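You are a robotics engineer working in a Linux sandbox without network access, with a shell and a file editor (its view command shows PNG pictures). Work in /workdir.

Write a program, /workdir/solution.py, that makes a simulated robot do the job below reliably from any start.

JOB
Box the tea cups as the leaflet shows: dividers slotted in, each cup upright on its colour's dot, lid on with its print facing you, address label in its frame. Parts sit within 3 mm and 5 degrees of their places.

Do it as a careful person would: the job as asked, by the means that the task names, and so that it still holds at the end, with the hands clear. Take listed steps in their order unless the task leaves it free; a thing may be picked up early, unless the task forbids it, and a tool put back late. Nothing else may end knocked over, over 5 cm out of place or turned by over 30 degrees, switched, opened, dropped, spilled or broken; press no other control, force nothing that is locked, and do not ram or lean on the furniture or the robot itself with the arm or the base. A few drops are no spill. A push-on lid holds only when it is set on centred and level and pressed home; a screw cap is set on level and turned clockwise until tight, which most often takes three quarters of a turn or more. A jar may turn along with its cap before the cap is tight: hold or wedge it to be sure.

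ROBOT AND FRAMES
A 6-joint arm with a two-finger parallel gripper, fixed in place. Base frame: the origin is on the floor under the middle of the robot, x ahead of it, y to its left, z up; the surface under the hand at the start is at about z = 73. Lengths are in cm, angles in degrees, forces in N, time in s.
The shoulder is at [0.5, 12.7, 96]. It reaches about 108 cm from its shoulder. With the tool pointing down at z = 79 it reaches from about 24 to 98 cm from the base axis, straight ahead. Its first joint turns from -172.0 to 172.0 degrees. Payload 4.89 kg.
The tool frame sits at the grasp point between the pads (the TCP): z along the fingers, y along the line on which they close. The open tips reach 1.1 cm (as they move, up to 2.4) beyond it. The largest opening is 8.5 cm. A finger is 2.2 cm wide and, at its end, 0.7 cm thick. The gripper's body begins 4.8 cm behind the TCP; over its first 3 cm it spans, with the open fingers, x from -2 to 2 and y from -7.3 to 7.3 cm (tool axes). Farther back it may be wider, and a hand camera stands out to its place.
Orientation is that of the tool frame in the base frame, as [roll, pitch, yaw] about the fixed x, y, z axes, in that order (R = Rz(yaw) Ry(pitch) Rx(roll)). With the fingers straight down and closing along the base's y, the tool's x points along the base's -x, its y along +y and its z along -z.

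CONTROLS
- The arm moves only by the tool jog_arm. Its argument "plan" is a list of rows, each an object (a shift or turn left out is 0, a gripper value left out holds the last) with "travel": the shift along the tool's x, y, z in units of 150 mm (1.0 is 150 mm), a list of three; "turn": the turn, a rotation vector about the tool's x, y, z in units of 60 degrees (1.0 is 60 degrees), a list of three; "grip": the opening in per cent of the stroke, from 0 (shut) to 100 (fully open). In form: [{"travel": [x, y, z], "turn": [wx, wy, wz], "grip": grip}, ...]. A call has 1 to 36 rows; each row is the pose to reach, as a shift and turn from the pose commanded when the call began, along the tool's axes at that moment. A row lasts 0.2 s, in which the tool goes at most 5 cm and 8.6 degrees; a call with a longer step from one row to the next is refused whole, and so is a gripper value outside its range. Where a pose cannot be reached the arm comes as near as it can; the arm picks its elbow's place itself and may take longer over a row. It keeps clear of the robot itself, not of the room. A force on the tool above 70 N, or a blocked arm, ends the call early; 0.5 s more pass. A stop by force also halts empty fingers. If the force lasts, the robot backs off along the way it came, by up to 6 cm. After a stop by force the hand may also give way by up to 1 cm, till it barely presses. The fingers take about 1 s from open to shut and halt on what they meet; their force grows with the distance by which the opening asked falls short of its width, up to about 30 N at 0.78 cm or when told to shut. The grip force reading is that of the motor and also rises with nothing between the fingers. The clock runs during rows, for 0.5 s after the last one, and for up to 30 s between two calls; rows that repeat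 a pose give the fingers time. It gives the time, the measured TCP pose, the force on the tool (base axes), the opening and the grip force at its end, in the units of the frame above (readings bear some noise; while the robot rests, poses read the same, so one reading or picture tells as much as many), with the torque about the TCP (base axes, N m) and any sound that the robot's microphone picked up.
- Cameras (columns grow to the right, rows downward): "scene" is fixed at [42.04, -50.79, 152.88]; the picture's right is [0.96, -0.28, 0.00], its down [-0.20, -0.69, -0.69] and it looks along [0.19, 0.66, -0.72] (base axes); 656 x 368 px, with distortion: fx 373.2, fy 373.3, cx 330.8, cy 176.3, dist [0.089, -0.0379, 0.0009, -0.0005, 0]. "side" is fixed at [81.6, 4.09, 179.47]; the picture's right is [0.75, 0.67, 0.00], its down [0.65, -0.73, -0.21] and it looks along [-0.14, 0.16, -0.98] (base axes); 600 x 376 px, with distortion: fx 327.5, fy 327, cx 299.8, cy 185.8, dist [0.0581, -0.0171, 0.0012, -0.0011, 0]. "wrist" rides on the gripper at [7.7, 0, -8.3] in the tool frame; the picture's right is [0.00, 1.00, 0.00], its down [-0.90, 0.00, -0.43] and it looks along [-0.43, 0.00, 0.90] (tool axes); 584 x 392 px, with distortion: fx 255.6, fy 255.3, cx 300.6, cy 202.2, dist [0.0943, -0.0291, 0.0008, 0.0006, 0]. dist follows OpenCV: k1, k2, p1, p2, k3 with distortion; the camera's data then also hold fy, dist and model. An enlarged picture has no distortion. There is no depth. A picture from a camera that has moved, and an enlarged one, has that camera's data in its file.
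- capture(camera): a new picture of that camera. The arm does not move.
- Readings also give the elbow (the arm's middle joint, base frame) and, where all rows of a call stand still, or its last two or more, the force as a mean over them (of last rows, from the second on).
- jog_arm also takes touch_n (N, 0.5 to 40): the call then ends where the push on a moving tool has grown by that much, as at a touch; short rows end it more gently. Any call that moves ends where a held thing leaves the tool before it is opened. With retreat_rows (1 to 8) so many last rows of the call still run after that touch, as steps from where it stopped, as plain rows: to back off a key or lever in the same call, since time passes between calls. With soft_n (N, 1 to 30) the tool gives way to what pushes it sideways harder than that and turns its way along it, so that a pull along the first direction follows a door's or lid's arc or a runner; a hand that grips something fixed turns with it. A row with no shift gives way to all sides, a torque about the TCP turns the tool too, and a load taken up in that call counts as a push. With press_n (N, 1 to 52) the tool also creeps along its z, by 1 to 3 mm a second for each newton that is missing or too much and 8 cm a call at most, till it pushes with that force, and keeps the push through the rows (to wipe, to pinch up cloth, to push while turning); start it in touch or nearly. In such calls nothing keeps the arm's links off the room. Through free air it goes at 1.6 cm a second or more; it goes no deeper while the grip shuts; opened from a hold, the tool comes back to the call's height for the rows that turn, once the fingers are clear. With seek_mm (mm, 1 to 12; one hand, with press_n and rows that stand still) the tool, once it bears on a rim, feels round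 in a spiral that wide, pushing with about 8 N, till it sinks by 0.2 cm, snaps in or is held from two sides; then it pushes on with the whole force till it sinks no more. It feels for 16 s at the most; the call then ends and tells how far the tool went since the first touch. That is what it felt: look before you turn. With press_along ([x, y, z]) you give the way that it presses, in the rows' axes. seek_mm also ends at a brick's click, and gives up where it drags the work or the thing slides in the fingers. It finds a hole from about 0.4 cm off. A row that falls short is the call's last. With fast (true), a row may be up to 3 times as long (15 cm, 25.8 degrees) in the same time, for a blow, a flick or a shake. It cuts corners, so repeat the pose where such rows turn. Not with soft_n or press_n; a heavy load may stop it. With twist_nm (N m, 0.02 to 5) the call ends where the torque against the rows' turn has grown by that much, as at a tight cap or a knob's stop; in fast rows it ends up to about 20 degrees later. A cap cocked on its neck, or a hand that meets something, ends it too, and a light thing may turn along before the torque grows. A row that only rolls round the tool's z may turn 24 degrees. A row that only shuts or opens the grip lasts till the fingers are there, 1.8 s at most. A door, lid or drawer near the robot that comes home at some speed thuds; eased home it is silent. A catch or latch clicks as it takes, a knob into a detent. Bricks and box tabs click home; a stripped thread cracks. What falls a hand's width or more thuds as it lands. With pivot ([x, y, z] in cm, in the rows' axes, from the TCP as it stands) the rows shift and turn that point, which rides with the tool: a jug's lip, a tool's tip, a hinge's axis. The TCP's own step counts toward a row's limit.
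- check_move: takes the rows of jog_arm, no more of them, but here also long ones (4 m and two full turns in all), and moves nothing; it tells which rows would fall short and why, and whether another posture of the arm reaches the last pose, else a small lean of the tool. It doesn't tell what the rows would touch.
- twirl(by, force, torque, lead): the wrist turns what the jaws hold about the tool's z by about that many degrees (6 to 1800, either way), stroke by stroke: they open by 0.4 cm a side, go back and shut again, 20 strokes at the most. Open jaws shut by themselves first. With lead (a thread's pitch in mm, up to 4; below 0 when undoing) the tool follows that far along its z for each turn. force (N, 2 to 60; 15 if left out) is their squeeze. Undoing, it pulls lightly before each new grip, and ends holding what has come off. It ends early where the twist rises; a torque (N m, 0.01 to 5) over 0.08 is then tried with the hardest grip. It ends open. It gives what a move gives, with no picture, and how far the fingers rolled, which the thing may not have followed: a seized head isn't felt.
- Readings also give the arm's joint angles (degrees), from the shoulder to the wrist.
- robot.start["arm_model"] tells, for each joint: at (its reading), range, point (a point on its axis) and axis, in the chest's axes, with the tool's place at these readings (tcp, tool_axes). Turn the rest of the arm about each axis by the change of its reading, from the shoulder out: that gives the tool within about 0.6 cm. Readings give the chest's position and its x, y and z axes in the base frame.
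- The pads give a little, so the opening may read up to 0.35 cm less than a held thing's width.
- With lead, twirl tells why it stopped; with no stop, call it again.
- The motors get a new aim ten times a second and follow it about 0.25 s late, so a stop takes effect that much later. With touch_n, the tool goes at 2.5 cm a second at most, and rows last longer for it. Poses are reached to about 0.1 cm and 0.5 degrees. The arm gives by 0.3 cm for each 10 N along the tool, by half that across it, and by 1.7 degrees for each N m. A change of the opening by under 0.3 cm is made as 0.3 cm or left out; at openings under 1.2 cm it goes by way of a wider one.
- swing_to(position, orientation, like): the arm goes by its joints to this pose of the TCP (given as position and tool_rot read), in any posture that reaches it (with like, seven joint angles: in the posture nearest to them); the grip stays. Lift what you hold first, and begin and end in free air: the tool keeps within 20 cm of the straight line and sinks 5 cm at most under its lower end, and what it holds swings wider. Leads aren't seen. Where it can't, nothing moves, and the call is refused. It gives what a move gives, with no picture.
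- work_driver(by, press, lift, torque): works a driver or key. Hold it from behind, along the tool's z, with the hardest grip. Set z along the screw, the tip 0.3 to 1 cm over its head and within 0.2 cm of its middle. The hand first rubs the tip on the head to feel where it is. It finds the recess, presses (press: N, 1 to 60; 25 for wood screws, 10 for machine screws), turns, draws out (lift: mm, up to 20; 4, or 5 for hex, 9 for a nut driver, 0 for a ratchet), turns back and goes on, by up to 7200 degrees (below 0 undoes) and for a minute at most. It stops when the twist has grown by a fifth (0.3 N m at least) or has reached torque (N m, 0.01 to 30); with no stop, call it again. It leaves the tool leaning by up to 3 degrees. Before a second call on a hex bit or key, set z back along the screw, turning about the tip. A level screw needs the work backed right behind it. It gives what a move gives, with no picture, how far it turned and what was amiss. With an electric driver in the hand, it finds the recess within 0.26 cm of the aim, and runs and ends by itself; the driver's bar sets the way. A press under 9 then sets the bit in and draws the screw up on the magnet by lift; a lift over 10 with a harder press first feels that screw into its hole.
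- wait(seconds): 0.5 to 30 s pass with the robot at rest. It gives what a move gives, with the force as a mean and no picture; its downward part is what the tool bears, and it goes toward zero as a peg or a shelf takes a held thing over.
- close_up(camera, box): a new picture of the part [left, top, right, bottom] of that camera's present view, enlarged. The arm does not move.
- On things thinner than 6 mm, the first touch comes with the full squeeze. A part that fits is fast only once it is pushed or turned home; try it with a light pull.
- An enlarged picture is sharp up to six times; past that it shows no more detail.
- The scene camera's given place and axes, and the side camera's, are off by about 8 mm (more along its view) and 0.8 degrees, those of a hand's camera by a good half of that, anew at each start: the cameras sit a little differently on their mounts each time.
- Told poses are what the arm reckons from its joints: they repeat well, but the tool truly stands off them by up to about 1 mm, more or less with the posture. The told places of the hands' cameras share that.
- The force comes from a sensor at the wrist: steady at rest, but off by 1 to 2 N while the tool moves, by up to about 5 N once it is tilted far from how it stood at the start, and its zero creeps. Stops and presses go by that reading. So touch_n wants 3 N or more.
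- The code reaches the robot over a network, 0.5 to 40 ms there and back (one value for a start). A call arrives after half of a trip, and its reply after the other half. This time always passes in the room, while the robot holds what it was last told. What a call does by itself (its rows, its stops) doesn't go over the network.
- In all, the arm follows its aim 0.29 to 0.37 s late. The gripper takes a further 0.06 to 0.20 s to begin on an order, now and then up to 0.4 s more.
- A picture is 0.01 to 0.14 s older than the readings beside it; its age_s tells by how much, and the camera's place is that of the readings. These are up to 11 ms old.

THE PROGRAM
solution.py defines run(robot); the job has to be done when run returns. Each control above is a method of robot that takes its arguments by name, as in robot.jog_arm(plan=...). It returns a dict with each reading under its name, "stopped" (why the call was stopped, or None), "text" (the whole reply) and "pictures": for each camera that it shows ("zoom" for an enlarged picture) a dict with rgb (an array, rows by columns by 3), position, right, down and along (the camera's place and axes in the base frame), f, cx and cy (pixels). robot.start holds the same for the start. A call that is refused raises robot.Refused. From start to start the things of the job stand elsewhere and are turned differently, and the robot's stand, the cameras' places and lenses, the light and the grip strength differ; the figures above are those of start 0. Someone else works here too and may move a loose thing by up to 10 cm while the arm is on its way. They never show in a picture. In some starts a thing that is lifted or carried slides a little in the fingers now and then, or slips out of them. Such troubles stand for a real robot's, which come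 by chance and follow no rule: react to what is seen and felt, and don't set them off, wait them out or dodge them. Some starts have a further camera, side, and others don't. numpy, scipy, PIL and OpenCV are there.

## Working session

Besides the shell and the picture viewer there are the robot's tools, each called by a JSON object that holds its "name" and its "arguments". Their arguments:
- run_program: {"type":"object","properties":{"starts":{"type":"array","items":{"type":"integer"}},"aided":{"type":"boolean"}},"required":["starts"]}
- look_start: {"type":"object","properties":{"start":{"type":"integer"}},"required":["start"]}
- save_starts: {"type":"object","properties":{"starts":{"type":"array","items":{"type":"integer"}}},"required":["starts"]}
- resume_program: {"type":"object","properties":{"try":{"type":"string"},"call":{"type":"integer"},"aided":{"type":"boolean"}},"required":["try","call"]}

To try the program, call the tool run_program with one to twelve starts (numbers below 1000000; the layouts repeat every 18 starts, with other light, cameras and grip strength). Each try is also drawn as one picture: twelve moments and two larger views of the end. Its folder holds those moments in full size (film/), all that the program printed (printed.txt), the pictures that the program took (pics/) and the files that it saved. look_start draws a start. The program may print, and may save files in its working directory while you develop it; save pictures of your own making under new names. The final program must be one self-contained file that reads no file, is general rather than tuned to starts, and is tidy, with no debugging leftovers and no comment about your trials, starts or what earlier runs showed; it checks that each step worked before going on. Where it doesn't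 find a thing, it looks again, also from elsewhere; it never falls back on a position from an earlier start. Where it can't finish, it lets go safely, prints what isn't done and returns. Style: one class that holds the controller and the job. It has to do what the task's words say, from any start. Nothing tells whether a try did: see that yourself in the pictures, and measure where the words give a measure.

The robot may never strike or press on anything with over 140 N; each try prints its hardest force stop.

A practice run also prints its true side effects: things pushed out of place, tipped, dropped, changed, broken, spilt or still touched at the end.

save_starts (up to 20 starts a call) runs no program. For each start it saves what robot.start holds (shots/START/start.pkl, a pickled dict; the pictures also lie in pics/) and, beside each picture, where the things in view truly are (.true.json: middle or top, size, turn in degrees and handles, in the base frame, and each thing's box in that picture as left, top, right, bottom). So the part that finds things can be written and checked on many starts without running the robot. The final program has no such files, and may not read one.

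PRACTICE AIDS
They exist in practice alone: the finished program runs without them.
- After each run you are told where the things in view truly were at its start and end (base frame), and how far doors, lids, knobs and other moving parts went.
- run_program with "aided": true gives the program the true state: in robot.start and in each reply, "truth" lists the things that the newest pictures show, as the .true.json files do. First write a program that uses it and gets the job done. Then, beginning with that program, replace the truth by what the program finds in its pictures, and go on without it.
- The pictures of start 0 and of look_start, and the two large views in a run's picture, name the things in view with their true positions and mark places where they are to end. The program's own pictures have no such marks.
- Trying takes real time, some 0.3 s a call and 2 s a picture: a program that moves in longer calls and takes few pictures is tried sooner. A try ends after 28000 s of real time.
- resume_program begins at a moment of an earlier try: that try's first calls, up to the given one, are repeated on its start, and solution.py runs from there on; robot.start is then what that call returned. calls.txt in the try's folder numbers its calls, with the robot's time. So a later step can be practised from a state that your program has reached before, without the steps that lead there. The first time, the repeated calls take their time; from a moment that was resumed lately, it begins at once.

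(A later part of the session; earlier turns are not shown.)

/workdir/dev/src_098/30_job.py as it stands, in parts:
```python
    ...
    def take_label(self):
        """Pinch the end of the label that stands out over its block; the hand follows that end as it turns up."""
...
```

```bash
cd /workdir && grep -a -n -A32 "^> take_label" runs/098_start262/log.txt | cut -c1-260; grep -a -c "take_label.*ended early" runs/0[7-9]*/log.txt | grep -v ":0"; grep -a "^!! \(stick_label\|lay_label\|take_label\)" runs/0[6-9]*/log.txt | cut -c1-200
```

```text
785:> take_label #366
786-> measure_label #366
787-    #367 t 848.6 15  [88.24, -17.93, 83.2] [179.9, -15.3, -179.9] F [-0.9, -0.9, 0.5] M [0.14, -0.14, -0.05] o 8.5 0.1 
788-  look measure_label #368
789-  = fit_level {place=[86.09, -18.21, 76.5] yaw=0.16 share=1.00}
790-  = fit_label {place=[86.09, -18.21, 76.5] yaw=0.16 share=1.00}
791-< measure_label {place=[86.09, -18.21, 76.5] yaw=0.16 share=1.00}
792-    #369 t 854.1 22  [80.95, -18.2, 80.27] [-135.1, 0.0, -90.0] F [-2.5, 0.5, -1.8] M [-0.09, -0.47, 0.0] o 5.03 0.0 
793-    #370 t 856.0 6  [83.54, -18.17, 77.86] [-135.2, 0.1, -90.0] F [-1.9, -0.1, -1.2] M [-0.03, -0.36, 0.05] o 5.03 0.1 
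794-    #371 t 857.5 2  [83.52, -18.18, 77.85] [-135.2, 0.1, -89.5] F [-2.0, 0.2, -0.7] M [-0.04, -0.28, 0.03] o 3.51 0.4 
795-    #372 t 858.5 2  [83.26, -18.16, 78.05] [-135.2, 0.1, -89.5] F [-1.5, -0.7, -1.3] M [0.03, -0.33, 0.11] o 3.04 0.0 
796-    #373 t 859.6 2  [83.12, -18.2, 78.25] [-135.2, 0.1, -89.5] F [-1.5, -0.7, -1.5] M [0.03, -0.32, 0.09] o 2.46 0.1 
797-    #374 t 860.7 2  [82.92, -18.19, 78.39] [-135.1, 0.0, -89.5] F [-1.7, 0.2, -1.8] M [-0.06, -0.38, 0.0] o 1.64 0.0 
798-    #375 t 861.8 2  [82.87, -18.28, 78.5] [-135.2, 0.1, -89.5] F [-1.6, -0.5, -1.4] M [0.02, -0.33, 0.07] o 1.64 0.0 
799-    #376 t 863.7 3  [82.89, -18.24, 78.5] [-135.2, 0.0, -89.5] F [-1.65, -0.82, -1.1] M [0.04, -0.31, 0.1] o 0.04 27.0 
800-    #377 t 865.1 6  [82.86, -18.24, 82.68] [-135.2, 0.1, -89.5] F [-2.4, 0.5, -1.8] M [-0.08, -0.45, -0.05] o 0.04 26.3 stopped in row 5: the held thing left the tool; the commanded pose is now the measured one
801-!! take_label a move ended early: stopped in row 5: the held thing left the tool; the commanded pose is now the measured one
802-> stand_clear #377
803-    #378 t 867.4 8  [82.84, -18.24, 88.98] [-135.2, 0.1, -89.5] F [-2.0, -0.4, -1.3] M [0.0, -0.35, 0.06] o 0.04 26.3 
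804-> stick_label #378
805-    #379 t 871.5 17  [82.52, 8.66, 88.63] [-152.2, 0.0, -179.9] F [-1.5, 0.5, -0.1] M [-0.04, -0.16, 0.03] o 0.04 26.7 
806-> lay_label {place=[82.55, 8.64, 81.08] yaw=-89.97 pinch=1.95} #379
807-    #380 t 875.2 15  [82.62, 11.23, 84.08] [-152.2, 0.0, -179.8] F [-1.9, 0.3, -0.2] M [-0.05, -0.16, 0.04] o 0.04 26.9 
808-  look laid_label_miss #381
809-  = fit_level {place=[82.72, 8.77, 81.08] yaw=-89.97 share=1.00}
810-  = fit_label {place=[82.72, 8.77, 81.08] yaw=-89.97 share=1.00}
811-> label_miss view {place=[82.72, 8.77, 81.08] yaw=-89.97 share=1.00} #381
812-  = fit_level {place=[82.65, 8.54, 81.08] yaw=-89.84 share=1.00}
813-< label_miss [[-0.23, 0.08, 0.0] -0.13]
814-    #382 t 878.9 15  [82.55, 8.66, 87.99] [-152.2, 0.0, -179.9] F [-1.4, 0.1, 0.9] M [0.06, -0.14, 0.01] o 0.04 26.4 
815-    #383 t 882.6 15  [82.49, 11.08, 83.98] [-152.1, 0.0, -179.9] F [-1.2, -0.5, 0.2] M [0.03, -0.09, -0.01] o 0.04 25.9 
816-  look laid_label_miss #384
817-  = fit_level {place=[82.61, 8.59, 81.08] yaw=-89.94 share=1.00}
runs/098_start262/log.txt:1
runs/060_start157/log.txt:!! take_label the label was not found
runs/060_start157/log.txt:!! stick_label the label was not found
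runs/060_start157/log.txt:!! take_label the label was not found
runs/060_start157/log.txt:!! stick_label the label was not found
runs/060_start157/log.txt:!! take_label the label was not found
runs/060_start157/log.txt:!! stick_label the label was not found
runs/060_start157/log.txt:!! take_label the label was not found
runs/060_start157/log.txt:!! stick_label the label was not found
runs/060_start167/log.txt:!! take_label the label was not found
runs/060_start167/log.txt:!! stick_label the label was not found
runs/060_start167/log.txt:!! take_label a move ended early: stopped in row 33: the force on the tool passed its limit at 70 N (the readings are from after the stop); the commanded pose is now the meas
runs/060_start167/log.txt:!! stick_label a move ended early: stopped in row 33: the force on the tool passed its limit at 70 N (the readings are from after the stop); the commanded pose is now the mea
runs/060_start167/log.txt:!! take_label the label was not found
runs/060_start167/log.txt:!! stick_label the label was not found
runs/060_start167/log.txt:!! take_label the label was not found
runs/060_start167/log.txt:!! stick_label the label was not found
runs/060_start171/log.txt:!! take_label the label was not found
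runs/060_start171/log.txt:!! stick_label the label was not found
runs/060_start171/log.txt:!! take_label the label was not found
runs/060_start171/log.txt:!! stick_label the label was not found
runs/060_start171/log.txt:!! take_label the label was not found
runs/060_start171/log.txt:!! stick_label the label was not found
runs/060_start171/log.txt:!! take_label the label was not found
runs/060_start171/log.txt:!! stick_label the label was not found
runs/060_start187/log.txt:!! take_label the label was not found
runs/060_start187/log.txt:!! stick_label the label was not found
runs/060_start187/log.txt:!! take_label the label was not found
runs/060_start187/log.txt:!! stick_label the label was not found
runs/060_start187/log.txt:!! take_label the label was not found
runs/060_start187/log.txt:!! stick_label the label was not found
runs/060_start187/log.txt:!! take_label the label was not found
runs/060_start187/log.txt:!! stick_label the label was not found
runs/068_start171/log.txt:!! lay_label the label is not in the fingers
runs/068_start171/log.txt:!! stick_label the label is not in the fingers
runs/098_start262/log.txt:!! take_label a move ended early: stopped in row 5: the held thing left the tool; the commanded pose is now the measured one
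```

```bash
cd /workdir && grep -a -A16 "^> take_label" runs/098_start261/log.txt | cut -c1-200; cat dev/hooks.py | head -30
```

```text
> take_label #301
> measure_label #301
    #302 t 718.5 16  [79.93, -18.23, 82.91] [179.9, -20.1, -179.7] F [0.2, 0.5, 1.3] M [-0.07, -0.03, 0.04] o 8.51 0.1 
  look measure_label #303
  = fit_level {place=[76.06, -18.2, 76.49] yaw=-0.04 share=1.00}
  = fit_label {place=[76.06, -18.2, 76.49] yaw=-0.04 share=1.00}
< measure_label {place=[76.06, -18.2, 76.49] yaw=-0.04 share=1.00}
    #304 t 724.0 22  [70.87, -18.2, 80.28] [-134.9, 0.3, -90.2] F [-1.6, 0.5, 0.6] M [-0.06, -0.12, 0.02] o 5.04 0.1 
    #305 t 725.9 6  [73.34, -18.16, 77.84] [-134.9, 0.3, -90.2] F [-1.6, -0.1, -0.1] M [0.0, -0.18, 0.08] o 5.04 0.2 
    #306 t 727.4 2  [73.34, -18.15, 77.85] [-135.2, -0.1, -90.2] F [-1.4, 0.4, 0.4] M [-0.03, -0.11, 0.03] o 3.51 0.1 
    #307 t 728.5 2  [73.21, -18.17, 78.06] [-135.2, -0.1, -90.2] F [-1.4, -0.1, -0.1] M [0.02, -0.18, 0.07] o 3.04 0.0 
    #308 t 729.6 2  [73.08, -18.2, 78.25] [-135.2, -0.1, -90.2] F [-1.1, 0.0, -0.2] M [0.0, -0.15, 0.06] o 2.43 0.0 
    #309 t 730.7 2  [72.92, -18.22, 78.34] [-135.2, -0.1, -90.2] F [-1.3, 0.0, -0.1] M [-0.01, -0.14, 0.07] o 1.63 0.1 
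    #310 t 731.8 2  [72.83, -18.17, 78.43] [-135.2, -0.1, -90.2] F [-1.4, 0.1, -0.1] M [-0.02, -0.17, 0.05] o 1.63 0.0 
    #311 t 733.4 3  [72.84, -18.16, 78.46] [-135.2, -0.1, -90.2] F [-0.86, 0.24, 0.61] M [-0.03, -0.15, 0.05] o 0.04 24.7 
    #312 t 735.3 6  [72.82, -18.16, 83.51] [-135.2, -0.1, -90.2] F [-1.7, 0.2, -0.4] M [-0.02, -0.25, 0.05] o 0.04 24.5 
> stick_label #312
for _k in ('slot_divider','pack_cup','close_lid','take_label','stick_label'):
    if hasattr(CupBoxer,_k): _wrap(_k,True)
for _k in ('find_box','survey','take_cup','put_cup','plan_cup_grip','set_cup_aside','lower','measure_lid','peel_label','stand_clear','note_cups','push_down','divider_is_home','cup_is_home','lid_is_home','label_is_home','slide_in','feel_in','level_divider','measure_label','measure_fallen_cup','label_miss','lay_label','leave_label'):
    if hasattr(CupBoxer,_k): _wrap(_k)
for _k in ('measure_divider','fit_level','fit_lid','fit_fallen_cup','fit_label'):
    if _k in globals(): _wrapf(_k)
```

{"name": "run_program", "arguments": {"starts": [266,267,268,269,270,271,272,273,274,275,276,277]}}

```text
start 266: the program ran to its end; ended at 976 s after 424 calls; force stops 0; side effects: none; picture: runs/099_start266/film.png
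truly, at the start (base frame, cm): long divider middle [65.0, 28.0, 75.5], turned -90.0 degrees; short divider middle [77.5, -2.0, 75.5], turned -90.0 degrees; short divider middle [82.0, -2.0, 75.5], turned -90.0 degrees; short divider middle [86.5, -2.0, 75.5], turned -90.0 degrees; short divider middle [91.0, -2.0, 75.5], turned -90.0 degrees; blue tea cup middle [82.9, 59.6, 76.1], turned 71.0 degrees; green tea cup middle [92.9, 51.8, 76.1], turned 72.0 degrees; yellow tea cup middle [60.2, 58.3, 76.1], turned 29.0 degrees; red tea cup middle [69.8, 42.7, 76.1], turned -111.0 degrees; white tea cup middle [59.8, 48.8, 76.1], turned 95.0 degrees; yellow tea cup middle [85.9, 43.6, 76.1], turned -96.0 degrees; red tea cup middle [57.4, 33.2, 76.1], turned -65.0 degrees; white tea cup middle [69.8, 53.0, 76.1], turned 10.0 degrees; blue tea cup middle [81.5, 50.3, 76.1], turned 78.0 degrees; green tea cup middle [77.2, 39.3, 76.1], turned 17.0 degrees; gift box lid middle [63.2, -5.1, 77.8], turned -88.0 degrees
truly, at the end (base frame, cm): long divider middle [82.4, 21.9, 76.2], turned -90.0 degrees; short divider middle [82.5, 19.5, 76.2], turned 0.0 degrees; short divider middle [82.4, 24.4, 76.2], turned 0.0 degrees; short divider middle [82.5, 14.6, 76.2], turned 0.0 degrees; short divider middle [82.5, 29.3, 76.2], turned 0.0 degrees; blue tea cup middle [80.0, 31.8, 77.3], turned 71.0 degrees; green tea cup middle [80.0, 26.9, 77.3], turned 71.0 degrees; yellow tea cup middle [84.9, 31.9, 77.3], turned 29.0 degrees; red tea cup middle [79.9, 17.1, 77.3], turned -112.0 degrees; white tea cup middle [84.9, 22.1, 77.3], turned 95.0 degrees; yellow tea cup middle [80.0, 22.1, 77.3], turned -96.0 degrees; red tea cup middle [84.9, 26.9, 77.3], turned -65.0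 degrees; white tea cup middle [79.9, 12.2, 77.3], turned 10.0 degrees; blue tea cup middle [84.9, 17.1, 77.3], turned 78.0 degrees; green tea cup middle [84.9, 12.3, 77.3], turned 27.0 degrees; gift box lid middle [82.6, 22.0, 79.0], turned -90.0 degrees
!! slot_divider #73 a divider slipped out of the fingers
!! not home divider_is_home #76
!! close_lid #325 the lid slipped out of the fingers
!! not home lid_is_home #328
Done: the cups are boxed, the lid is on and the label is in its frame.

start 267: the program ran to its end; ended at 843 s after 444 calls; force stops 0; side effects: none; picture: runs/099_start267/film.png
truly, at the start (base frame, cm): long divider middle [65.0, 23.0, 75.5], turned -90.0 degrees; short divider middle [77.5, -7.0, 75.5], turned -90.0 degrees; short divider middle [82.0, -7.0, 75.5], turned -90.0 degrees; short divider middle [86.5, -7.0, 75.5], turned -90.0 degrees; short divider middle [91.0, -7.0, 75.5], turned -90.0 degrees; blue tea cup middle [70.2, 29.6, 76.1], turned -113.0 degrees; green tea cup middle [71.9, 14.8, 76.1], turned 52.0 degrees; yellow tea cup middle [101.7, 45.3, 76.1], turned -54.0 degrees; red tea cup middle [63.3, 53.0, 76.1], turned 28.0 degrees; white tea cup middle [77.7, 36.7, 76.1], turned 147.0 degrees; yellow tea cup middle [94.8, 48.5, 76.1], turned 105.0 degrees; red tea cup middle [88.2, 44.0, 76.1], turned 175.0 degrees; white tea cup middle [59.3, 36.0, 76.1], turned 154.0 degrees; blue tea cup middle [76.9, 46.0, 76.1], turned -98.0 degrees; green tea cup middle [57.6, 29.0, 76.1], turned 110.0 degrees; gift box lid middle [65.2, -6.9, 77.8], turned -95.0 degrees
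truly, at the end (base frame, cm): long divider middle [82.5, 17.0, 76.2], turned -90.0 degrees; short divider middle [82.6, 14.5, 76.2], turned 0.0 degrees; short divider middle [82.5, 24.3, 76.2], turned 0.0 degrees; short divider middle [82.6, 9.7, 76.2], turned 0.0 degrees; short divider middle [82.5, 19.4, 76.2], turned 0.0 degrees; blue tea cup middle [85.0, 12.1, 77.3], turned -114.0 degrees; green tea cup middle [80.0, 22.0, 77.3], turned 37.0 degrees; yellow tea cup middle [80.1, 17.0, 77.3], turned -71.0 degrees; red tea cup middle [85.0, 21.9, 77.3], turned 29.0 degrees; white tea cup middle [80.1, 7.1, 77.3], turned 147.0 degrees; yellow tea cup middle [85.0, 26.8, 77.3], turned 106.0 degrees; red tea cup middle [80.1, 12.1, 77.3], turned 176.0 degrees; white tea cup middle [85.0, 17.1, 77.3], turned 155.0 degrees; blue tea cup middle [80.1, 26.8, 77.3], turned -98.0 degrees; green tea cup middle [85.0, 7.2, 77.3], turned 110.0 degrees; gift box lid middle [82.6, 17.1, 79.0], turned -90.0 degrees
Done: the cups are boxed, the lid is on and the label is in its frame.

start 268: the program ran to its end; ended at 842 s after 370 calls; force stops 0; side effects: none; picture: runs/099_start268/film.png
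truly, at the start (base frame, cm): long divider middle [55.0, 18.0, 75.5], turned -90.0 degrees; short divider middle [67.5, -12.0, 75.5], turned -90.0 degrees; short divider middle [72.0, -12.0, 75.5], turned -90.0 degrees; short divider middle [76.5, -12.0, 75.5], turned -90.0 degrees; short divider middle [81.0, -12.0, 75.5], turned -90.0 degrees; blue tea cup middle [64.7, 34.7, 76.1], turned -91.0 degrees; green tea cup middle [59.9, 5.3, 76.1], turned -115.0 degrees; yellow tea cup middle [49.7, 21.6, 76.1], turned -68.0 degrees; red tea cup middle [52.1, 44.9, 76.1], turned -6.0 degrees; white tea cup middle [75.4, 33.3, 76.1], turned 39.0 degrees; yellow tea cup middle [62.5, 12.4, 76.1], turned -80.0 degrees; red tea cup middle [59.9, 44.2, 76.1], turned 36.0 degrees; white tea cup middle [68.4, 47.1, 76.1], turned -57.0 degrees; blue tea cup middle [86.0, 43.2, 76.1], turned 22.0 degrees; green tea cup middle [54.5, 34.9, 76.1], turned -70.0 degrees; gift box lid middle [54.0, -16.0, 77.8], turned -96.0 degrees
truly, at the end (base frame, cm): long divider middle [72.4, 12.0, 76.2], turned -90.0 degrees; short divider middle [72.5, 14.4, 76.2], turned 0.0 degrees; short divider middle [72.5, 4.6, 76.2], turned 0.0 degrees; short divider middle [72.5, 19.3, 76.2], turned 0.0 degrees; short divider middle [72.5, 9.5, 76.2], turned 0.0 degrees; blue tea cup middle [74.9, 7.1, 77.3], turned -92.0 degrees; green tea cup middle [75.0, 2.1, 77.3], turned -115.0 degrees; yellow tea cup middle [75.0, 21.7, 77.3], turned -68.0 degrees; red tea cup middle [74.9, 16.9, 77.3], turned -6.0 degrees; white tea cup middle [74.9, 12.0, 77.3], turned 39.0 degrees; yellow tea cup middle [70.0, 12.0, 77.3], turned -105.0 degrees; red tea cup middle [70.1, 7.0, 77.3], turned 36.0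 degrees; white tea cup middle [70.0, 2.2, 77.3], turned -57.0 degrees; blue tea cup middle [70.1, 21.8, 77.3], turned 27.0 degrees; green tea cup middle [70.0, 16.8, 77.3], turned -70.0 degrees; gift box lid middle [72.5, 12.0, 79.0], turned -90.0 degrees
!! put_cup #251 a blue cup slipped out of the fingers
!! not home cup_is_home #255
Done: the cups are boxed, the lid is on and the label is in its frame.

start 269: the program ran to its end; ended at 792 s after 344 calls; force stops 0; side effects: none; picture: runs/099_start269/film.png
truly, at the start (base frame, cm): long divider middle [65.0, 18.0, 75.5], turned -90.0 degrees; short divider middle [77.5, -12.0, 75.5], turned -90.0 degrees; short divider middle [82.0, -12.0, 75.5], turned -90.0 degrees; short divider middle [86.5, -12.0, 75.5], turned -90.0 degrees; short divider middle [91.0, -12.0, 75.5], turned -90.0 degrees; blue tea cup middle [65.7, 40.7, 76.1], turned 31.0 degrees; green tea cup middle [63.3, 51.4, 76.1], turned 47.0 degrees; yellow tea cup middle [73.1, 46.3, 76.1], turned -59.0 degrees; red tea cup middle [59.4, 31.0, 76.1], turned -175.0 degrees; white tea cup middle [59.8, 9.4, 76.1], turned -35.0 degrees; yellow tea cup middle [71.8, 16.4, 76.1], turned 156.0 degrees; red tea cup middle [80.3, 34.0, 76.1], turned -4.0 degrees; white tea cup middle [71.8, 33.5, 76.1], turned 132.0 degrees; blue tea cup middle [85.0, 42.2, 76.1], turned -60.0 degrees; green tea cup middle [91.7, 31.5, 76.1], turned -25.0 degrees; gift box lid middle [63.8, -11.8, 77.8], turned -96.0 degrees
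truly, at the end (base frame, cm): long divider middle [82.4, 12.0, 76.2], turned -90.0 degrees; short divider middle [82.4, 19.4, 76.2], turned 0.0 degrees; short divider middle [82.4, 14.4, 76.2], turned 0.0 degrees; short divider middle [82.4, 4.6, 76.2], turned 0.0 degrees; short divider middle [82.4, 9.6, 76.2], turned 0.0 degrees; blue tea cup middle [84.8, 7.2, 77.3], turned 31.0 degrees; green tea cup middle [84.9, 2.2, 77.3], turned 47.0 degrees; yellow tea cup middle [79.9, 12.1, 77.3], turned -58.0 degrees; red tea cup middle [84.9, 17.1, 77.3], turned -175.0 degrees; white tea cup middle [84.8, 12.1, 77.3], turned -35.0 degrees; yellow tea cup middle [84.8, 22.0, 77.3], turned 146.0 degrees; red tea cup middle [79.9, 7.1, 77.3], turned -4.0 degrees; white tea cup middle [80.0, 2.3, 77.3], turned 132.0 degrees; blue tea cup middle [79.9, 21.9, 77.3], turned -60.0 degrees; green tea cup middle [80.0, 16.9, 77.3], turned -25.0 degrees; gift box lid middle [82.4, 12.0, 79.0], turned -90.0 degrees
Done: the cups are boxed, the lid is on and the label is in its frame.

start 270: the program ran to its end; ended at 847 s after 374 calls; force stops 0; side effects: none; picture: runs/099_start270/film.png
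truly, at the start (base frame, cm): long divider middle [55.0, 18.0, 75.5], turned -90.0 degrees; short divider middle [67.5, -12.0, 75.5], turned -90.0 degrees; short divider middle [72.0, -12.0, 75.5], turned -90.0 degrees; short divider middle [76.5, -12.0, 75.5], turned -90.0 degrees; short divider middle [81.0, -12.0, 75.5], turned -90.0 degrees; blue tea cup middle [61.6, 8.8, 76.1], turned 16.0 degrees; green tea cup middle [62.6, 32.4, 76.1], turned -168.0 degrees; yellow tea cup middle [60.2, 24.6, 76.1], turned 45.0 degrees; red tea cup middle [54.4, 36.4, 76.1], turned -79.0 degrees; white tea cup middle [67.7, 50.1, 76.1], turned 64.0 degrees; yellow tea cup middle [71.0, 30.6, 76.1], turned 104.0 degrees; red tea cup middle [48.1, 27.6, 76.1], turned -131.0 degrees; white tea cup middle [88.9, 45.8, 76.1], turned -142.0 degrees; blue tea cup middle [59.2, 45.9, 76.1], turned 154.0 degrees; green tea cup middle [80.9, 34.0, 76.1], turned -167.0 degrees; gift box lid middle [55.2, -13.0, 77.8], turned -84.0 degrees
truly, at the end (base frame, cm): long divider middle [72.5, 12.1, 76.2], turned -90.0 degrees; short divider middle [72.5, 14.5, 76.2], turned 0.0 degrees; short divider middle [72.6, 9.6, 76.2], turned 0.0 degrees; short divider middle [72.5, 19.4, 76.2], turned 0.0 degrees; short divider middle [72.5, 4.7, 76.2], turned 0.0 degrees; blue tea cup middle [75.0, 7.1, 77.3], turned 20.0 degrees; green tea cup middle [75.0, 2.2, 77.3], turned -168.0 degrees; yellow tea cup middle [74.9, 21.9, 77.3], turned 45.0 degrees; red tea cup middle [70.0, 7.1, 77.3], turned -79.0 degrees; white tea cup middle [74.9, 12.1, 77.3], turned 63.0 degrees; yellow tea cup middle [70.1, 12.0, 77.3], turned 104.0 degrees; red tea cup middle [74.9, 17.0, 77.3], turned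 -131.0 degrees; white tea cup middle [70.1, 2.3, 77.3], turned -142.0 degrees; blue tea cup middle [70.0, 21.9, 77.3], turned 154.0 degrees; green tea cup middle [70.0, 17.0, 77.3], turned -167.0 degrees; gift box lid middle [72.6, 12.1, 79.0], turned -90.0 degrees
!! take_cup #137 a blue cup is not where it was seen
!! not home cup_is_home #141
Done: the cups are boxed, the lid is on and the label is in its frame.

start 271: the program ran to its end; ended at 1175 s after 760 calls; force stops 0; side effects: none; picture: runs/099_start271/film.png
truly, at the start (base frame, cm): long divider middle [65.0, 33.0, 75.5], turned -90.0 degrees; short divider middle [77.5, 3.0, 75.5], turned -90.0 degrees; short divider middle [82.0, 3.0, 75.5], turned -90.0 degrees; short divider middle [86.5, 3.0, 75.5], turned -90.0 degrees; short divider middle [91.0, 3.0, 75.5], turned -90.0 degrees; blue tea cup middle [59.8, 47.8, 76.1], turned 136.0 degrees; green tea cup middle [70.5, 43.3, 76.1], turned -87.0 degrees; yellow tea cup middle [81.2, 53.4, 76.1], turned -91.0 degrees; red tea cup middle [60.2, 25.9, 76.1], turned 36.0 degrees; white tea cup middle [71.4, 31.1, 76.1], turned 123.0 degrees; yellow tea cup middle [86.9, 60.9, 76.1], turned -111.0 degrees; red tea cup middle [74.5, 50.5, 76.1], turned -94.0 degrees; white tea cup middle [59.8, 59.2, 76.1], turned -3.0 degrees; blue tea cup middle [87.5, 50.5, 76.1], turned 92.0 degrees; green tea cup middle [79.7, 60.1, 76.1], turned -164.0 degrees; gift box lid middle [65.4, 1.2, 77.8], turned -87.0 degrees
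truly, at the end (base frame, cm): long divider middle [82.5, 27.0, 76.2], turned -90.0 degrees; short divider middle [82.6, 29.5, 76.2], turned 180.0 degrees; short divider middle [82.5, 24.5, 76.2], turned 180.0 degrees; short divider middle [82.5, 19.7, 76.2], turned -180.0 degrees; short divider middle [82.5, 34.4, 76.2], turned 180.0 degrees; blue tea cup middle [79.9, 36.7, 77.3], turned -119.0 degrees; green tea cup middle [85.0, 17.2, 77.3], turned -85.0 degrees; yellow tea cup middle [84.9, 36.8, 77.3], turned -96.0 degrees; red tea cup middle [84.9, 31.9, 77.3], turned 36.0 degrees; white tea cup middle [80.0, 17.2, 77.3], turned -180.0 degrees; yellow tea cup middle [80.1, 27.0, 77.3], turned -115.0 degrees; red tea cup middle [80.1, 22.1, 77.3], turned -94.0 degrees; white tea cup middle [84.9, 27.0, 77.3], turned -4.0 degrees; blue tea cup middle [84.9, 22.1, 77.3], turned 62.0 degrees; green tea cup middle [80.0, 31.9, 77.3], turned -164.0 degrees; gift box lid middle [82.5, 27.0, 79.0], turned -90.0 degrees
!! put_cup #147 a blue cup slipped out of the fingers
!! not home cup_is_home #151
!! put_cup #176 a white cup slipped out of the fingers
!! not home cup_is_home #180
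Done: the cups are boxed, the lid is on and the label is in its frame.

start 272: the program ran to its end; ended at 914 s after 417 calls; force stops 0; side effects: none; picture: runs/099_start272/film.png
truly, at the start (base frame, cm): long divider middle [55.0, -22.0, 75.5], turned -90.0 degrees; short divider middle [67.5, -52.0, 75.5], turned -90.0 degrees; short divider middle [72.0, -52.0, 75.5], turned -90.0 degrees; short divider middle [76.5, -52.0, 75.5], turned -90.0 degrees; short divider middle [81.0, -52.0, 75.5], turned -90.0 degrees; blue tea cup middle [50.1, -8.4, 76.1], turned -44.0 degrees; green tea cup middle [50.2, -18.2, 76.1], turned -105.0 degrees; yellow tea cup middle [53.7, 6.2, 76.1], turned 135.0 degrees; red tea cup middle [62.6, -23.2, 76.1], turned -176.0 degrees; white tea cup middle [77.3, 0.5, 76.1], turned -9.0 degrees; yellow tea cup middle [80.1, -9.7, 76.1], turned -166.0 degrees; red tea cup middle [66.3, 6.7, 76.1], turned 167.0 degrees; white tea cup middle [90.2, 1.2, 76.1], turned -26.0 degrees; blue tea cup middle [73.0, -6.6, 76.1], turned -89.0 degrees; green tea cup middle [61.2, -30.7, 76.1], turned -73.0 degrees; gift box lid middle [57.1, -56.4, 77.8], turned -97.0 degrees
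truly, at the end (base frame, cm): long divider middle [72.5, -28.0, 76.2], turned -90.0 degrees; short divider middle [72.5, -30.5, 76.2], turned 0.0 degrees; short divider middle [72.5, -25.5, 76.2], turned 0.0 degrees; short divider middle [72.6, -35.3, 76.2], turned 0.0 degrees; short divider middle [72.5, -20.6, 76.2], turned 0.0 degrees; blue tea cup middle [74.9, -32.8, 77.3], turned -45.0 degrees; green tea cup middle [74.9, -37.8, 77.3], turned -105.0 degrees; yellow tea cup middle [74.9, -18.1, 77.3], turned 135.0 degrees; red tea cup middle [70.0, -32.9, 77.3], turned -151.0 degrees; white tea cup middle [74.9, -27.9, 77.3], turned -9.0 degrees; yellow tea cup middle [70.0, -28.0, 77.3], turned -161.0 degrees; red tea cup middle [75.0, -23.0, 77.3], turned 168.0 degrees; white tea cup middle [70.0, -37.6, 77.3], turned -26.0 degrees; blue tea cup middle [70.0, -18.1, 77.3], turned -89.0 degrees; green tea cup middle [70.0, -23.0, 77.3], turned -73.0 degrees; gift box lid middle [72.5, -27.9, 79.0], turned -90.0 degrees
Done: the cups are boxed, the lid is on and the label is in its frame.

start 273: the program ran to its end; ended at 811 s after 360 calls; force stops 0; side effects: none; picture: runs/099_start273/film.png
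truly, at the start (base frame, cm): long divider middle [60.0, 18.0, 75.5], turned -90.0 degrees; short divider middle [72.5, -12.0, 75.5], turned -90.0 degrees; short divider middle [77.0, -12.0, 75.5], turned -90.0 degrees; short divider middle [81.5, -12.0, 75.5], turned -90.0 degrees; short divider middle [86.0, -12.0, 75.5], turned -90.0 degrees; blue tea cup middle [94.0, 44.1, 76.1], turned -80.0 degrees; green tea cup middle [65.4, 25.8, 76.1], turned 25.0 degrees; yellow tea cup middle [77.5, 48.1, 76.1], turned -178.0 degrees; red tea cup middle [68.2, 40.3, 76.1], turned 116.0 degrees; white tea cup middle [76.5, 31.2, 76.1], turned 130.0 degrees; yellow tea cup middle [67.7, 32.8, 76.1], turned -14.0 degrees; red tea cup middle [55.0, 32.8, 76.1], turned -106.0 degrees; white tea cup middle [60.7, 47.3, 76.1], turned -159.0 degrees; blue tea cup middle [66.9, 18.1, 76.1], turned 75.0 degrees; green tea cup middle [57.6, 39.5, 76.1], turned -15.0 degrees; gift box lid middle [61.7, -16.3, 77.8], turned -90.0 degrees
truly, at the end (base frame, cm): long divider middle [77.5, 12.0, 76.2], turned -90.0 degrees; short divider middle [77.5, 9.6, 76.2], turned 0.0 degrees; short divider middle [77.5, 19.4, 76.2], turned 0.0 degrees; short divider middle [77.5, 4.7, 76.2], turned 0.0 degrees; short divider middle [77.5, 14.5, 76.2], turned 0.0 degrees; blue tea cup middle [75.0, 21.9, 77.3], turned -80.0 degrees; green tea cup middle [79.9, 2.2, 77.3], turned 25.0 degrees; yellow tea cup middle [75.0, 12.1, 77.3], turned -178.0 degrees; red tea cup middle [75.1, 7.2, 77.3], turned 116.0 degrees; white tea cup middle [75.0, 2.2, 77.3], turned 133.0 degrees; yellow tea cup middle [79.9, 21.8, 77.3], turned -14.0 degrees; red tea cup middle [80.0, 16.9, 77.3], turned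 -106.0 degrees; blue tea cup middle [80.0, 7.1, 77.3], turned 83.0 degrees; green tea cup middle [75.0, 16.9, 77.3], turned -15.0 degrees; gift box lid middle [77.5, 12.1, 79.0], turned -89.0 degrees; white address label middle [77.6, 3.7, 81.0], turned -90.0 degrees
Done: the cups are boxed, the lid is on and the label is in its frame.

start 274: the program ran to its end; ended at 884 s after 382 calls; force stops 0; side effects: none; picture: runs/099_start274/film.png
truly, at the start (base frame, cm): long divider middle [65.0, 23.0, 75.5], turned -90.0 degrees; short divider middle [77.5, -7.0, 75.5], turned -90.0 degrees; short divider middle [82.0, -7.0, 75.5], turned -90.0 degrees; short divider middle [86.5, -7.0, 75.5], turned -90.0 degrees; short divider middle [91.0, -7.0, 75.5], turned -90.0 degrees; blue tea cup middle [56.6, 40.1, 76.1], turned -115.0 degrees; green tea cup middle [56.5, 31.5, 76.1], turned -55.0 degrees; yellow tea cup middle [66.0, 53.4, 76.1], turned -13.0 degrees; red tea cup middle [58.9, 20.1, 76.1], turned -171.0 degrees; white tea cup middle [84.4, 49.0, 76.1], turned 82.0 degrees; yellow tea cup middle [96.8, 39.9, 76.1], turned 89.0 degrees; red tea cup middle [70.6, 44.5, 76.1], turned 44.0 degrees; white tea cup middle [71.3, 25.1, 76.1], turned -164.0 degrees; blue tea cup middle [77.7, 37.6, 76.1], turned 83.0 degrees; green tea cup middle [63.9, 47.3, 76.1], turned -87.0 degrees; gift box lid middle [65.8, -12.0, 77.8], turned 104.0 degrees
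truly, at the end (base frame, cm): long divider middle [82.4, 17.1, 76.2], turned -90.0 degrees; short divider middle [82.4, 24.4, 76.2], turned 0.0 degrees; short divider middle [82.5, 19.5, 76.2], turned 0.0 degrees; short divider middle [82.5, 9.7, 76.2], turned 0.0 degrees; short divider middle [82.4, 14.6, 76.2], turned 0.0 degrees; blue tea cup middle [85.0, 12.1, 77.3], turned -117.0 degrees; green tea cup middle [84.9, 7.3, 77.3], turned -55.0 degrees; yellow tea cup middle [84.9, 26.9, 77.3], turned -13.0 degrees; red tea cup middle [84.8, 22.0, 77.3], turned -175.0 degrees; white tea cup middle [80.0, 7.3, 77.3], turned 82.0 degrees; yellow tea cup middle [79.9, 17.1, 77.3], turned 84.0 degrees; red tea cup middle [80.0, 12.2, 77.3], turned 45.0 degrees; white tea cup middle [84.9, 17.1, 77.3], turned -163.0 degrees; blue tea cup middle [79.9, 26.9, 77.3], turned 83.0 degrees; green tea cup middle [80.0, 22.0, 77.3], turned -87.0 degrees; gift box lid middle [82.6, 17.1, 79.0], turned -90.0 degrees
Done: the cups are boxed, the lid is on and the label is in its frame.

start 275: the program ran to its end; ended at 1200 s after 873 calls; force stops 0; side effects: cb cup2 broken; picture: runs/099_start275/film.png
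truly, at the start (base frame, cm): long divider middle [50.0, 33.0, 75.5], turned -90.0 degrees; short divider middle [62.5, 3.0, 75.5], turned -90.0 degrees; short divider middle [67.0, 3.0, 75.5], turned -90.0 degrees; short divider middle [71.5, 3.0, 75.5], turned -90.0 degrees; short divider middle [76.0, 3.0, 75.5], turned -90.0 degrees; blue tea cup middle [44.8, 23.6, 76.1], turned 101.0 degrees; green tea cup middle [44.7, 45.2, 76.1], turned -65.0 degrees; yellow tea cup middle [41.8, 32.2, 76.1], turned 103.0 degrees; red tea cup middle [62.5, 55.1, 76.1], turned -151.0 degrees; white tea cup middle [71.0, 46.5, 76.1], turned 59.0 degrees; yellow tea cup middle [55.9, 24.5, 76.1], turned -129.0 degrees; red tea cup middle [59.5, 64.0, 76.1], turned -18.0 degrees; white tea cup middle [56.6, 39.0, 76.1], turned -47.0 degrees; blue tea cup middle [90.7, 52.5, 76.1], turned -51.0 degrees; green tea cup middle [54.8, 49.3, 76.1], turned -18.0 degrees; gift box lid middle [48.9, 0.7, 77.8], turned -91.0 degrees
truly, at the end (base frame, cm): long divider middle [67.5, 27.0, 76.2], turned -90.0 degrees; short divider middle [67.4, 34.3, 76.2], turned -180.0 degrees; short divider middle [67.5, 19.6, 76.2], turned -180.0 degrees; short divider middle [67.4, 29.5, 76.2], turned -180.0 degrees; short divider middle [67.5, 24.5, 76.2], turned 180.0 degrees; blue tea cup middle [65.0, 36.8, 77.3], turned -166.0 degrees; green tea cup middle [70.0, 17.3, 77.3], turned -65.0 degrees; yellow tea cup middle [-875.9, 453.0, -6002.2], turned 129.0 degrees; red tea cup middle [70.0, 31.9, 77.3], turned -151.0 degrees; white tea cup middle [65.1, 17.2, 77.3], turned 58.0 degrees; yellow tea cup middle [69.9, 36.9, 77.3], turned -129.0 degrees; red tea cup middle [65.1, 22.1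, 77.3], turned -18.0 degrees; white tea cup middle [69.9, 27.0, 77.3], turned -51.0 degrees; blue tea cup middle [69.9, 22.2, 77.3], turned -47.0 degrees; green tea cup middle [65.0, 31.9, 77.3], turned -17.0 degrees; gift box lid middle [48.9, 0.7, 77.8], turned -91.0 degrees
!! put_cup #143 a blue cup slipped out of the fingers
!! not home cup_is_home #147
!! put_cup #198 a yellow cup slipped out of the fingers
!! not home cup_is_home #202
!! take_cup #274 a blue cup is not where it was seen
!! not home cup_is_home #278
!! measure_fallen_cup #380 a fallen yellow cup is not where it was seen
!! not home cup_is_home #384
!! pack_cup #780 no yellow cup was found
!! not home cup_is_home #784
!! pack_cup #814 no yellow cup was found
!! not home cup_is_home #818
!! pack_cup #834 no yellow cup was found
!! not home cup_is_home #838
!! pack_cup #868 no yellow cup was found
!! not home cup_is_home #872
Stopped: no yellow cup was found. Not done: cup 8 (yellow), the lid, taking the label, sticking the label on.

start 276: the program ran to its end; ended at 832 s after 366 calls; force stops 0; side effects: none; picture: runs/099_start276/film.png
truly, at the start (base frame, cm): long divider middle [50.0, 18.0, 75.5], turned -90.0 degrees; short divider middle [62.5, -12.0, 75.5], turned -90.0 degrees; short divider middle [67.0, -12.0, 75.5], turned -90.0 degrees; short divider middle [71.5, -12.0, 75.5], turned -90.0 degrees; short divider middle [76.0, -12.0, 75.5], turned -90.0 degrees; blue tea cup middle [88.8, 37.1, 76.1], turned 34.0 degrees; green tea cup middle [79.5, 34.0, 76.1], turned 60.0 degrees; yellow tea cup middle [57.2, 29.2, 76.1], turned -167.0 degrees; red tea cup middle [67.9, 31.6, 76.1], turned 149.0 degrees; white tea cup middle [53.4, 37.4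, 76.1], turned 140.0 degrees; yellow tea cup middle [81.3, 42.7, 76.1], turned 86.0 degrees; red tea cup middle [56.8, 10.6, 76.1], turned 171.0 degrees; white tea cup middle [70.9, 40.0, 76.1], turned 54.0 degrees; blue tea cup middle [63.0, 40.2, 76.1], turned 91.0 degrees; green tea cup middle [74.5, 48.2, 76.1], turned -154.0 degrees; gift box lid middle [52.2, -14.2, 77.8], turned -85.0 degrees
truly, at the end (base frame, cm): long divider middle [67.5, 12.1, 76.2], turned -90.0 degrees; short divider middle [67.5, 4.7, 76.2], turned 0.0 degrees; short divider middle [67.4, 14.5, 76.2], turned 0.0 degrees; short divider middle [67.5, 9.6, 76.2], turned 0.0 degrees; short divider middle [67.4, 19.4, 76.2], turned 0.0 degrees; blue tea cup middle [65.0, 22.0, 77.3], turned 34.0 degrees; green tea cup middle [70.1, 2.3, 77.3], turned 61.0 degrees; yellow tea cup middle [69.9, 21.9, 77.3], turned -167.0 degrees; red tea cup middle [65.1, 7.2, 77.3], turned 149.0 degrees; white tea cup middle [69.9, 12.1, 77.3], turned 140.0 degrees; yellow tea cup middle [65.1, 12.0, 77.3], turned 86.0 degrees; red tea cup middle [70.0, 17.0, 77.3], turned 167.0 degrees; white tea cup middle [65.1, 2.3, 77.3], turned 54.0 degrees; blue tea cup middle [70.0, 7.2, 77.3], turned 95.0 degrees; green tea cup middle [65.2, 16.9, 77.3], turned -153.0 degrees; gift box lid middle [67.5, 12.2, 79.0], turned -90.0 degrees
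Done: the cups are boxed, the lid is on and the label is in its frame.

start 277: the program ran to its end; ended at 788 s after 347 calls; force stops 0; side effects: none; picture: runs/099_start277/film.png
truly, at the start (base frame, cm): long divider middle [55.0, 28.0, 75.5], turned -90.0 degrees; short divider middle [67.5, -2.0, 75.5], turned -90.0 degrees; short divider middle [72.0, -2.0, 75.5], turned -90.0 degrees; short divider middle [76.5, -2.0, 75.5], turned -90.0 degrees; short divider middle [81.0, -2.0, 75.5], turned -90.0 degrees; blue tea cup middle [82.2, 56.8, 76.1], turned 22.0 degrees; green tea cup middle [60.6, 35.5, 76.1], turned 102.0 degrees; yellow tea cup middle [61.7, 43.3, 76.1], turned 162.0 degrees; red tea cup middle [55.0, 55.6, 76.1], turned 135.0 degrees; white tea cup middle [69.4, 42.1, 76.1], turned -147.0 degrees; yellow tea cup middle [76.9, 42.1, 76.1], turned 113.0 degrees; red tea cup middle [63.7, 52.0, 76.1], turned -65.0 degrees; white tea cup middle [72.9, 50.2, 76.1], turned 74.0 degrees; blue tea cup middle [73.6, 58.0, 76.1], turned -132.0 degrees; green tea cup middle [60.8, 24.9, 76.1], turned 120.0 degrees; gift box lid middle [56.9, -4.0, 77.8], turned 87.0 degrees
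truly, at the end (base frame, cm): long divider middle [72.5, 22.0, 76.2], turned -90.0 degrees; short divider middle [72.6, 19.5, 76.2], turned 0.0 degrees; short divider middle [72.5, 24.4, 76.2], turned 0.0 degrees; short divider middle [72.6, 29.3, 76.2], turned 0.0 degrees; short divider middle [72.5, 14.6, 76.2], turned 0.0 degrees; blue tea cup middle [70.1, 31.8, 77.3], turned 23.0 degrees; green tea cup middle [70.0, 26.9, 77.3], turned 102.0 degrees; yellow tea cup middle [74.9, 31.8, 77.3], turned 162.0 degrees; red tea cup middle [75.0, 27.0, 77.3], turned 135.0 degrees; white tea cup middle [74.9, 22.0, 77.3], turned -147.0 degrees; yellow tea cup middle [70.1, 21.9, 77.3], turned 113.0 degrees; red tea cup middle [70.2, 17.1, 77.3], turned -65.0 degrees; white tea cup middle [70.1, 12.2, 77.3], turned 73.0 degrees; blue tea cup middle [74.9, 17.1, 77.3], turned -132.0 degrees; green tea cup middle [75.0, 12.2, 77.3], turned 120.0 degrees; gift box lid middle [72.5, 22.0, 79.0], turned -90.0 degrees
Done: the cups are boxed, the lid is on and the label is in its frame.
```

```bash
cd /workdir && grep -a -n "yellow\|^!!\|^> survey\|^> pack_cup" runs/099_start275/log.txt | cut -c1-190 | head -90; grep -a "heard\|thud\|sound" runs/099_start275/log.txt | cut -c1-60,150-330 | head
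```

```text
22:< [67.48, 27.02, 74.29] 0.01 [ 0.61 -0.05  0.77  0.37  0.15  0.29] [0.94 1.01 1.05] ['green', 'blue', 'white', 'red', 'yellow', 'white', 'red', 'yellow', 'green', 'blue']
23:> survey #20
42:   < {place=[41.73, 32.16, 79.19] axis=[0.0, 0.0, 1.0] colour=yellow share=0.91}
44:   < {place=[55.85, 24.48, 79.19] axis=[0.0, 0.0, 1.0] colour=yellow share=0.98}
227:> pack_cup 0 #120
261:> pack_cup 1 #134
284:!! put_cup a blue cup slipped out of the fingers
285:!! pack_cup a blue cup slipped out of the fingers
294:> survey #147
315:   < {place=[41.59, 32.2, 79.19] axis=[0.0, 0.0, 1.0] colour=yellow share=0.87}
316:   < {place=[55.86, 24.48, 79.19] axis=[0.0, 0.0, 1.0] colour=yellow share=0.96}
331:> pack_cup 2 #163
364:> pack_cup 3 #176
397:> pack_cup 4 #189
398:> plan_cup_grip {place=[41.59, 32.2, 79.19] axis=[0.0, 0.0, 1.0] colour=yellow share=0.87} #189
400:> take_cup {place=[41.59, 32.2, 79.19] axis=[0.0, 0.0, 1.0] colour=yellow share=0.87} #189
401:> plan_cup_grip {place=[41.59, 32.2, 79.19] axis=[0.0, 0.0, 1.0] colour=yellow share=0.87} #189
406:< note_cups {place=[41.69, 32.2, 79.19] axis=[0.0, 0.0, 1.0] colour=yellow share=0.75}
410:< note_cups {place=[41.67, 32.22, 79.19] axis=[0.0, 0.0, 1.0] colour=yellow share=0.75}
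416:< take_cup {place=[41.67, 32.22, 79.19] axis=[0.0, 0.0, 1.0] colour=yellow}
417:> put_cup {place=[41.67, 32.22, 79.19] axis=[0.0, 0.0, 1.0] colour=yellow} [69.93, 36.82, 80.49] R[0.0, 0.0, 0.0] #196
420:!! put_cup a yellow cup slipped out of the fingers
421:!! pack_cup a yellow cup slipped out of the fingers
430:> survey #202
460:   < {place=[55.86, 24.48, 79.19] axis=[0.0, 0.0, 1.0] colour=yellow share=0.94}
476:> pack_cup 1 #218
489:!! take_cup a blue cup is not where it was seen
490:!! pack_cup a blue cup is not where it was seen
499:> survey #278
531:  = fit_fallen_cup {place=[48.52, -23.04, 75.33] axis=[0.03, -0.96, 0.28] colour=yellow}
533:   < {place=[55.84, 24.47, 79.19] axis=[0.0, 0.0, 1.0] colour=yellow share=0.98}
541:   < {place=[48.52, -23.04, 75.33] axis=[0.03, -0.96, 0.28] colour=yellow}
546:> pack_cup 4 #308
547:> plan_cup_grip {place=[55.84, 24.47, 79.19] axis=[0.0, 0.0, 1.0] colour=yellow share=0.98} #308
549:> take_cup {place=[55.84, 24.47, 79.19] axis=[0.0, 0.0, 1.0] colour=yellow share=0.98} #308
550:> plan_cup_grip {place=[55.84, 24.47, 79.19] axis=[0.0, 0.0, 1.0] colour=yellow share=0.98} #308
555:< note_cups {place=[55.91, 24.46, 79.19] axis=[0.0, 0.0, 1.0] colour=yellow share=0.77}
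559:< note_cups {place=[55.98, 24.47, 79.19] axis=[0.0, 0.0, 1.0] colour=yellow share=0.65}
565:< take_cup {place=[55.98, 24.47, 79.19] axis=[0.0, 0.0, 1.0] colour=yellow}
566:> put_cup {place=[55.98, 24.47, 79.19] axis=[0.0, 0.0, 1.0] colour=yellow} [69.93, 36.82, 80.49] R[0.0, 0.0, 0.0] #315
577:< note_cups {place=[69.85, 36.9, 80.49] axis=[0.0, 0.0, 1.0] colour=yellow share=1.00}
579:> pack_cup 1 #321
640:> pack_cup 5 #346
672:> pack_cup 6 #360
704:> pack_cup 7 #374
705:> take_cup {place=[48.52, -23.04, 75.33] axis=[0.03, -0.96, 0.28] colour=yellow} #374
706:> measure_fallen_cup {place=[48.52, -23.04, 75.33] axis=[0.03, -0.96, 0.28] colour=yellow} #374
714:!! measure_fallen_cup a fallen yellow cup is not where it was seen
715:!! take_cup a fallen yellow cup is not where it was seen
716:!! pack_cup a fallen yellow cup is not where it was seen
725:> survey #384
752:   < {place=[69.83, 36.88, 80.49] axis=[0.0, 0.0, 1.0] colour=yellow share=0.96}
766:> pack_cup 8 #400
797:> pack_cup 9 #413
888:> pack_cup 7 #780
889:!! pack_cup no yellow cup was found
898:> survey #784
932:   < {place=[69.79, 36.88, 80.49] axis=[0.0, 0.0, 1.0] colour=yellow share=0.96}
943:> pack_cup 7 #814
944:!! pack_cup no yellow cup was found
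953:> survey #818
976:   < {place=[69.82, 36.89, 80.49] axis=[0.0, 0.0, 1.0] colour=yellow share=0.95}
992:> pack_cup 7 #834
993:!! pack_cup no yellow cup was found
1002:> survey #838
1036:   < {place=[69.8, 36.88, 80.49] axis=[0.0, 0.0, 1.0] colour=yellow share=0.94}
1048:> pack_cup 7 #868
1049:!! pack_cup no yellow cup was found
    #198 t 468.8 3  [41.61, 32.22, 86.18] [179.7, 0.0, 135.0
```

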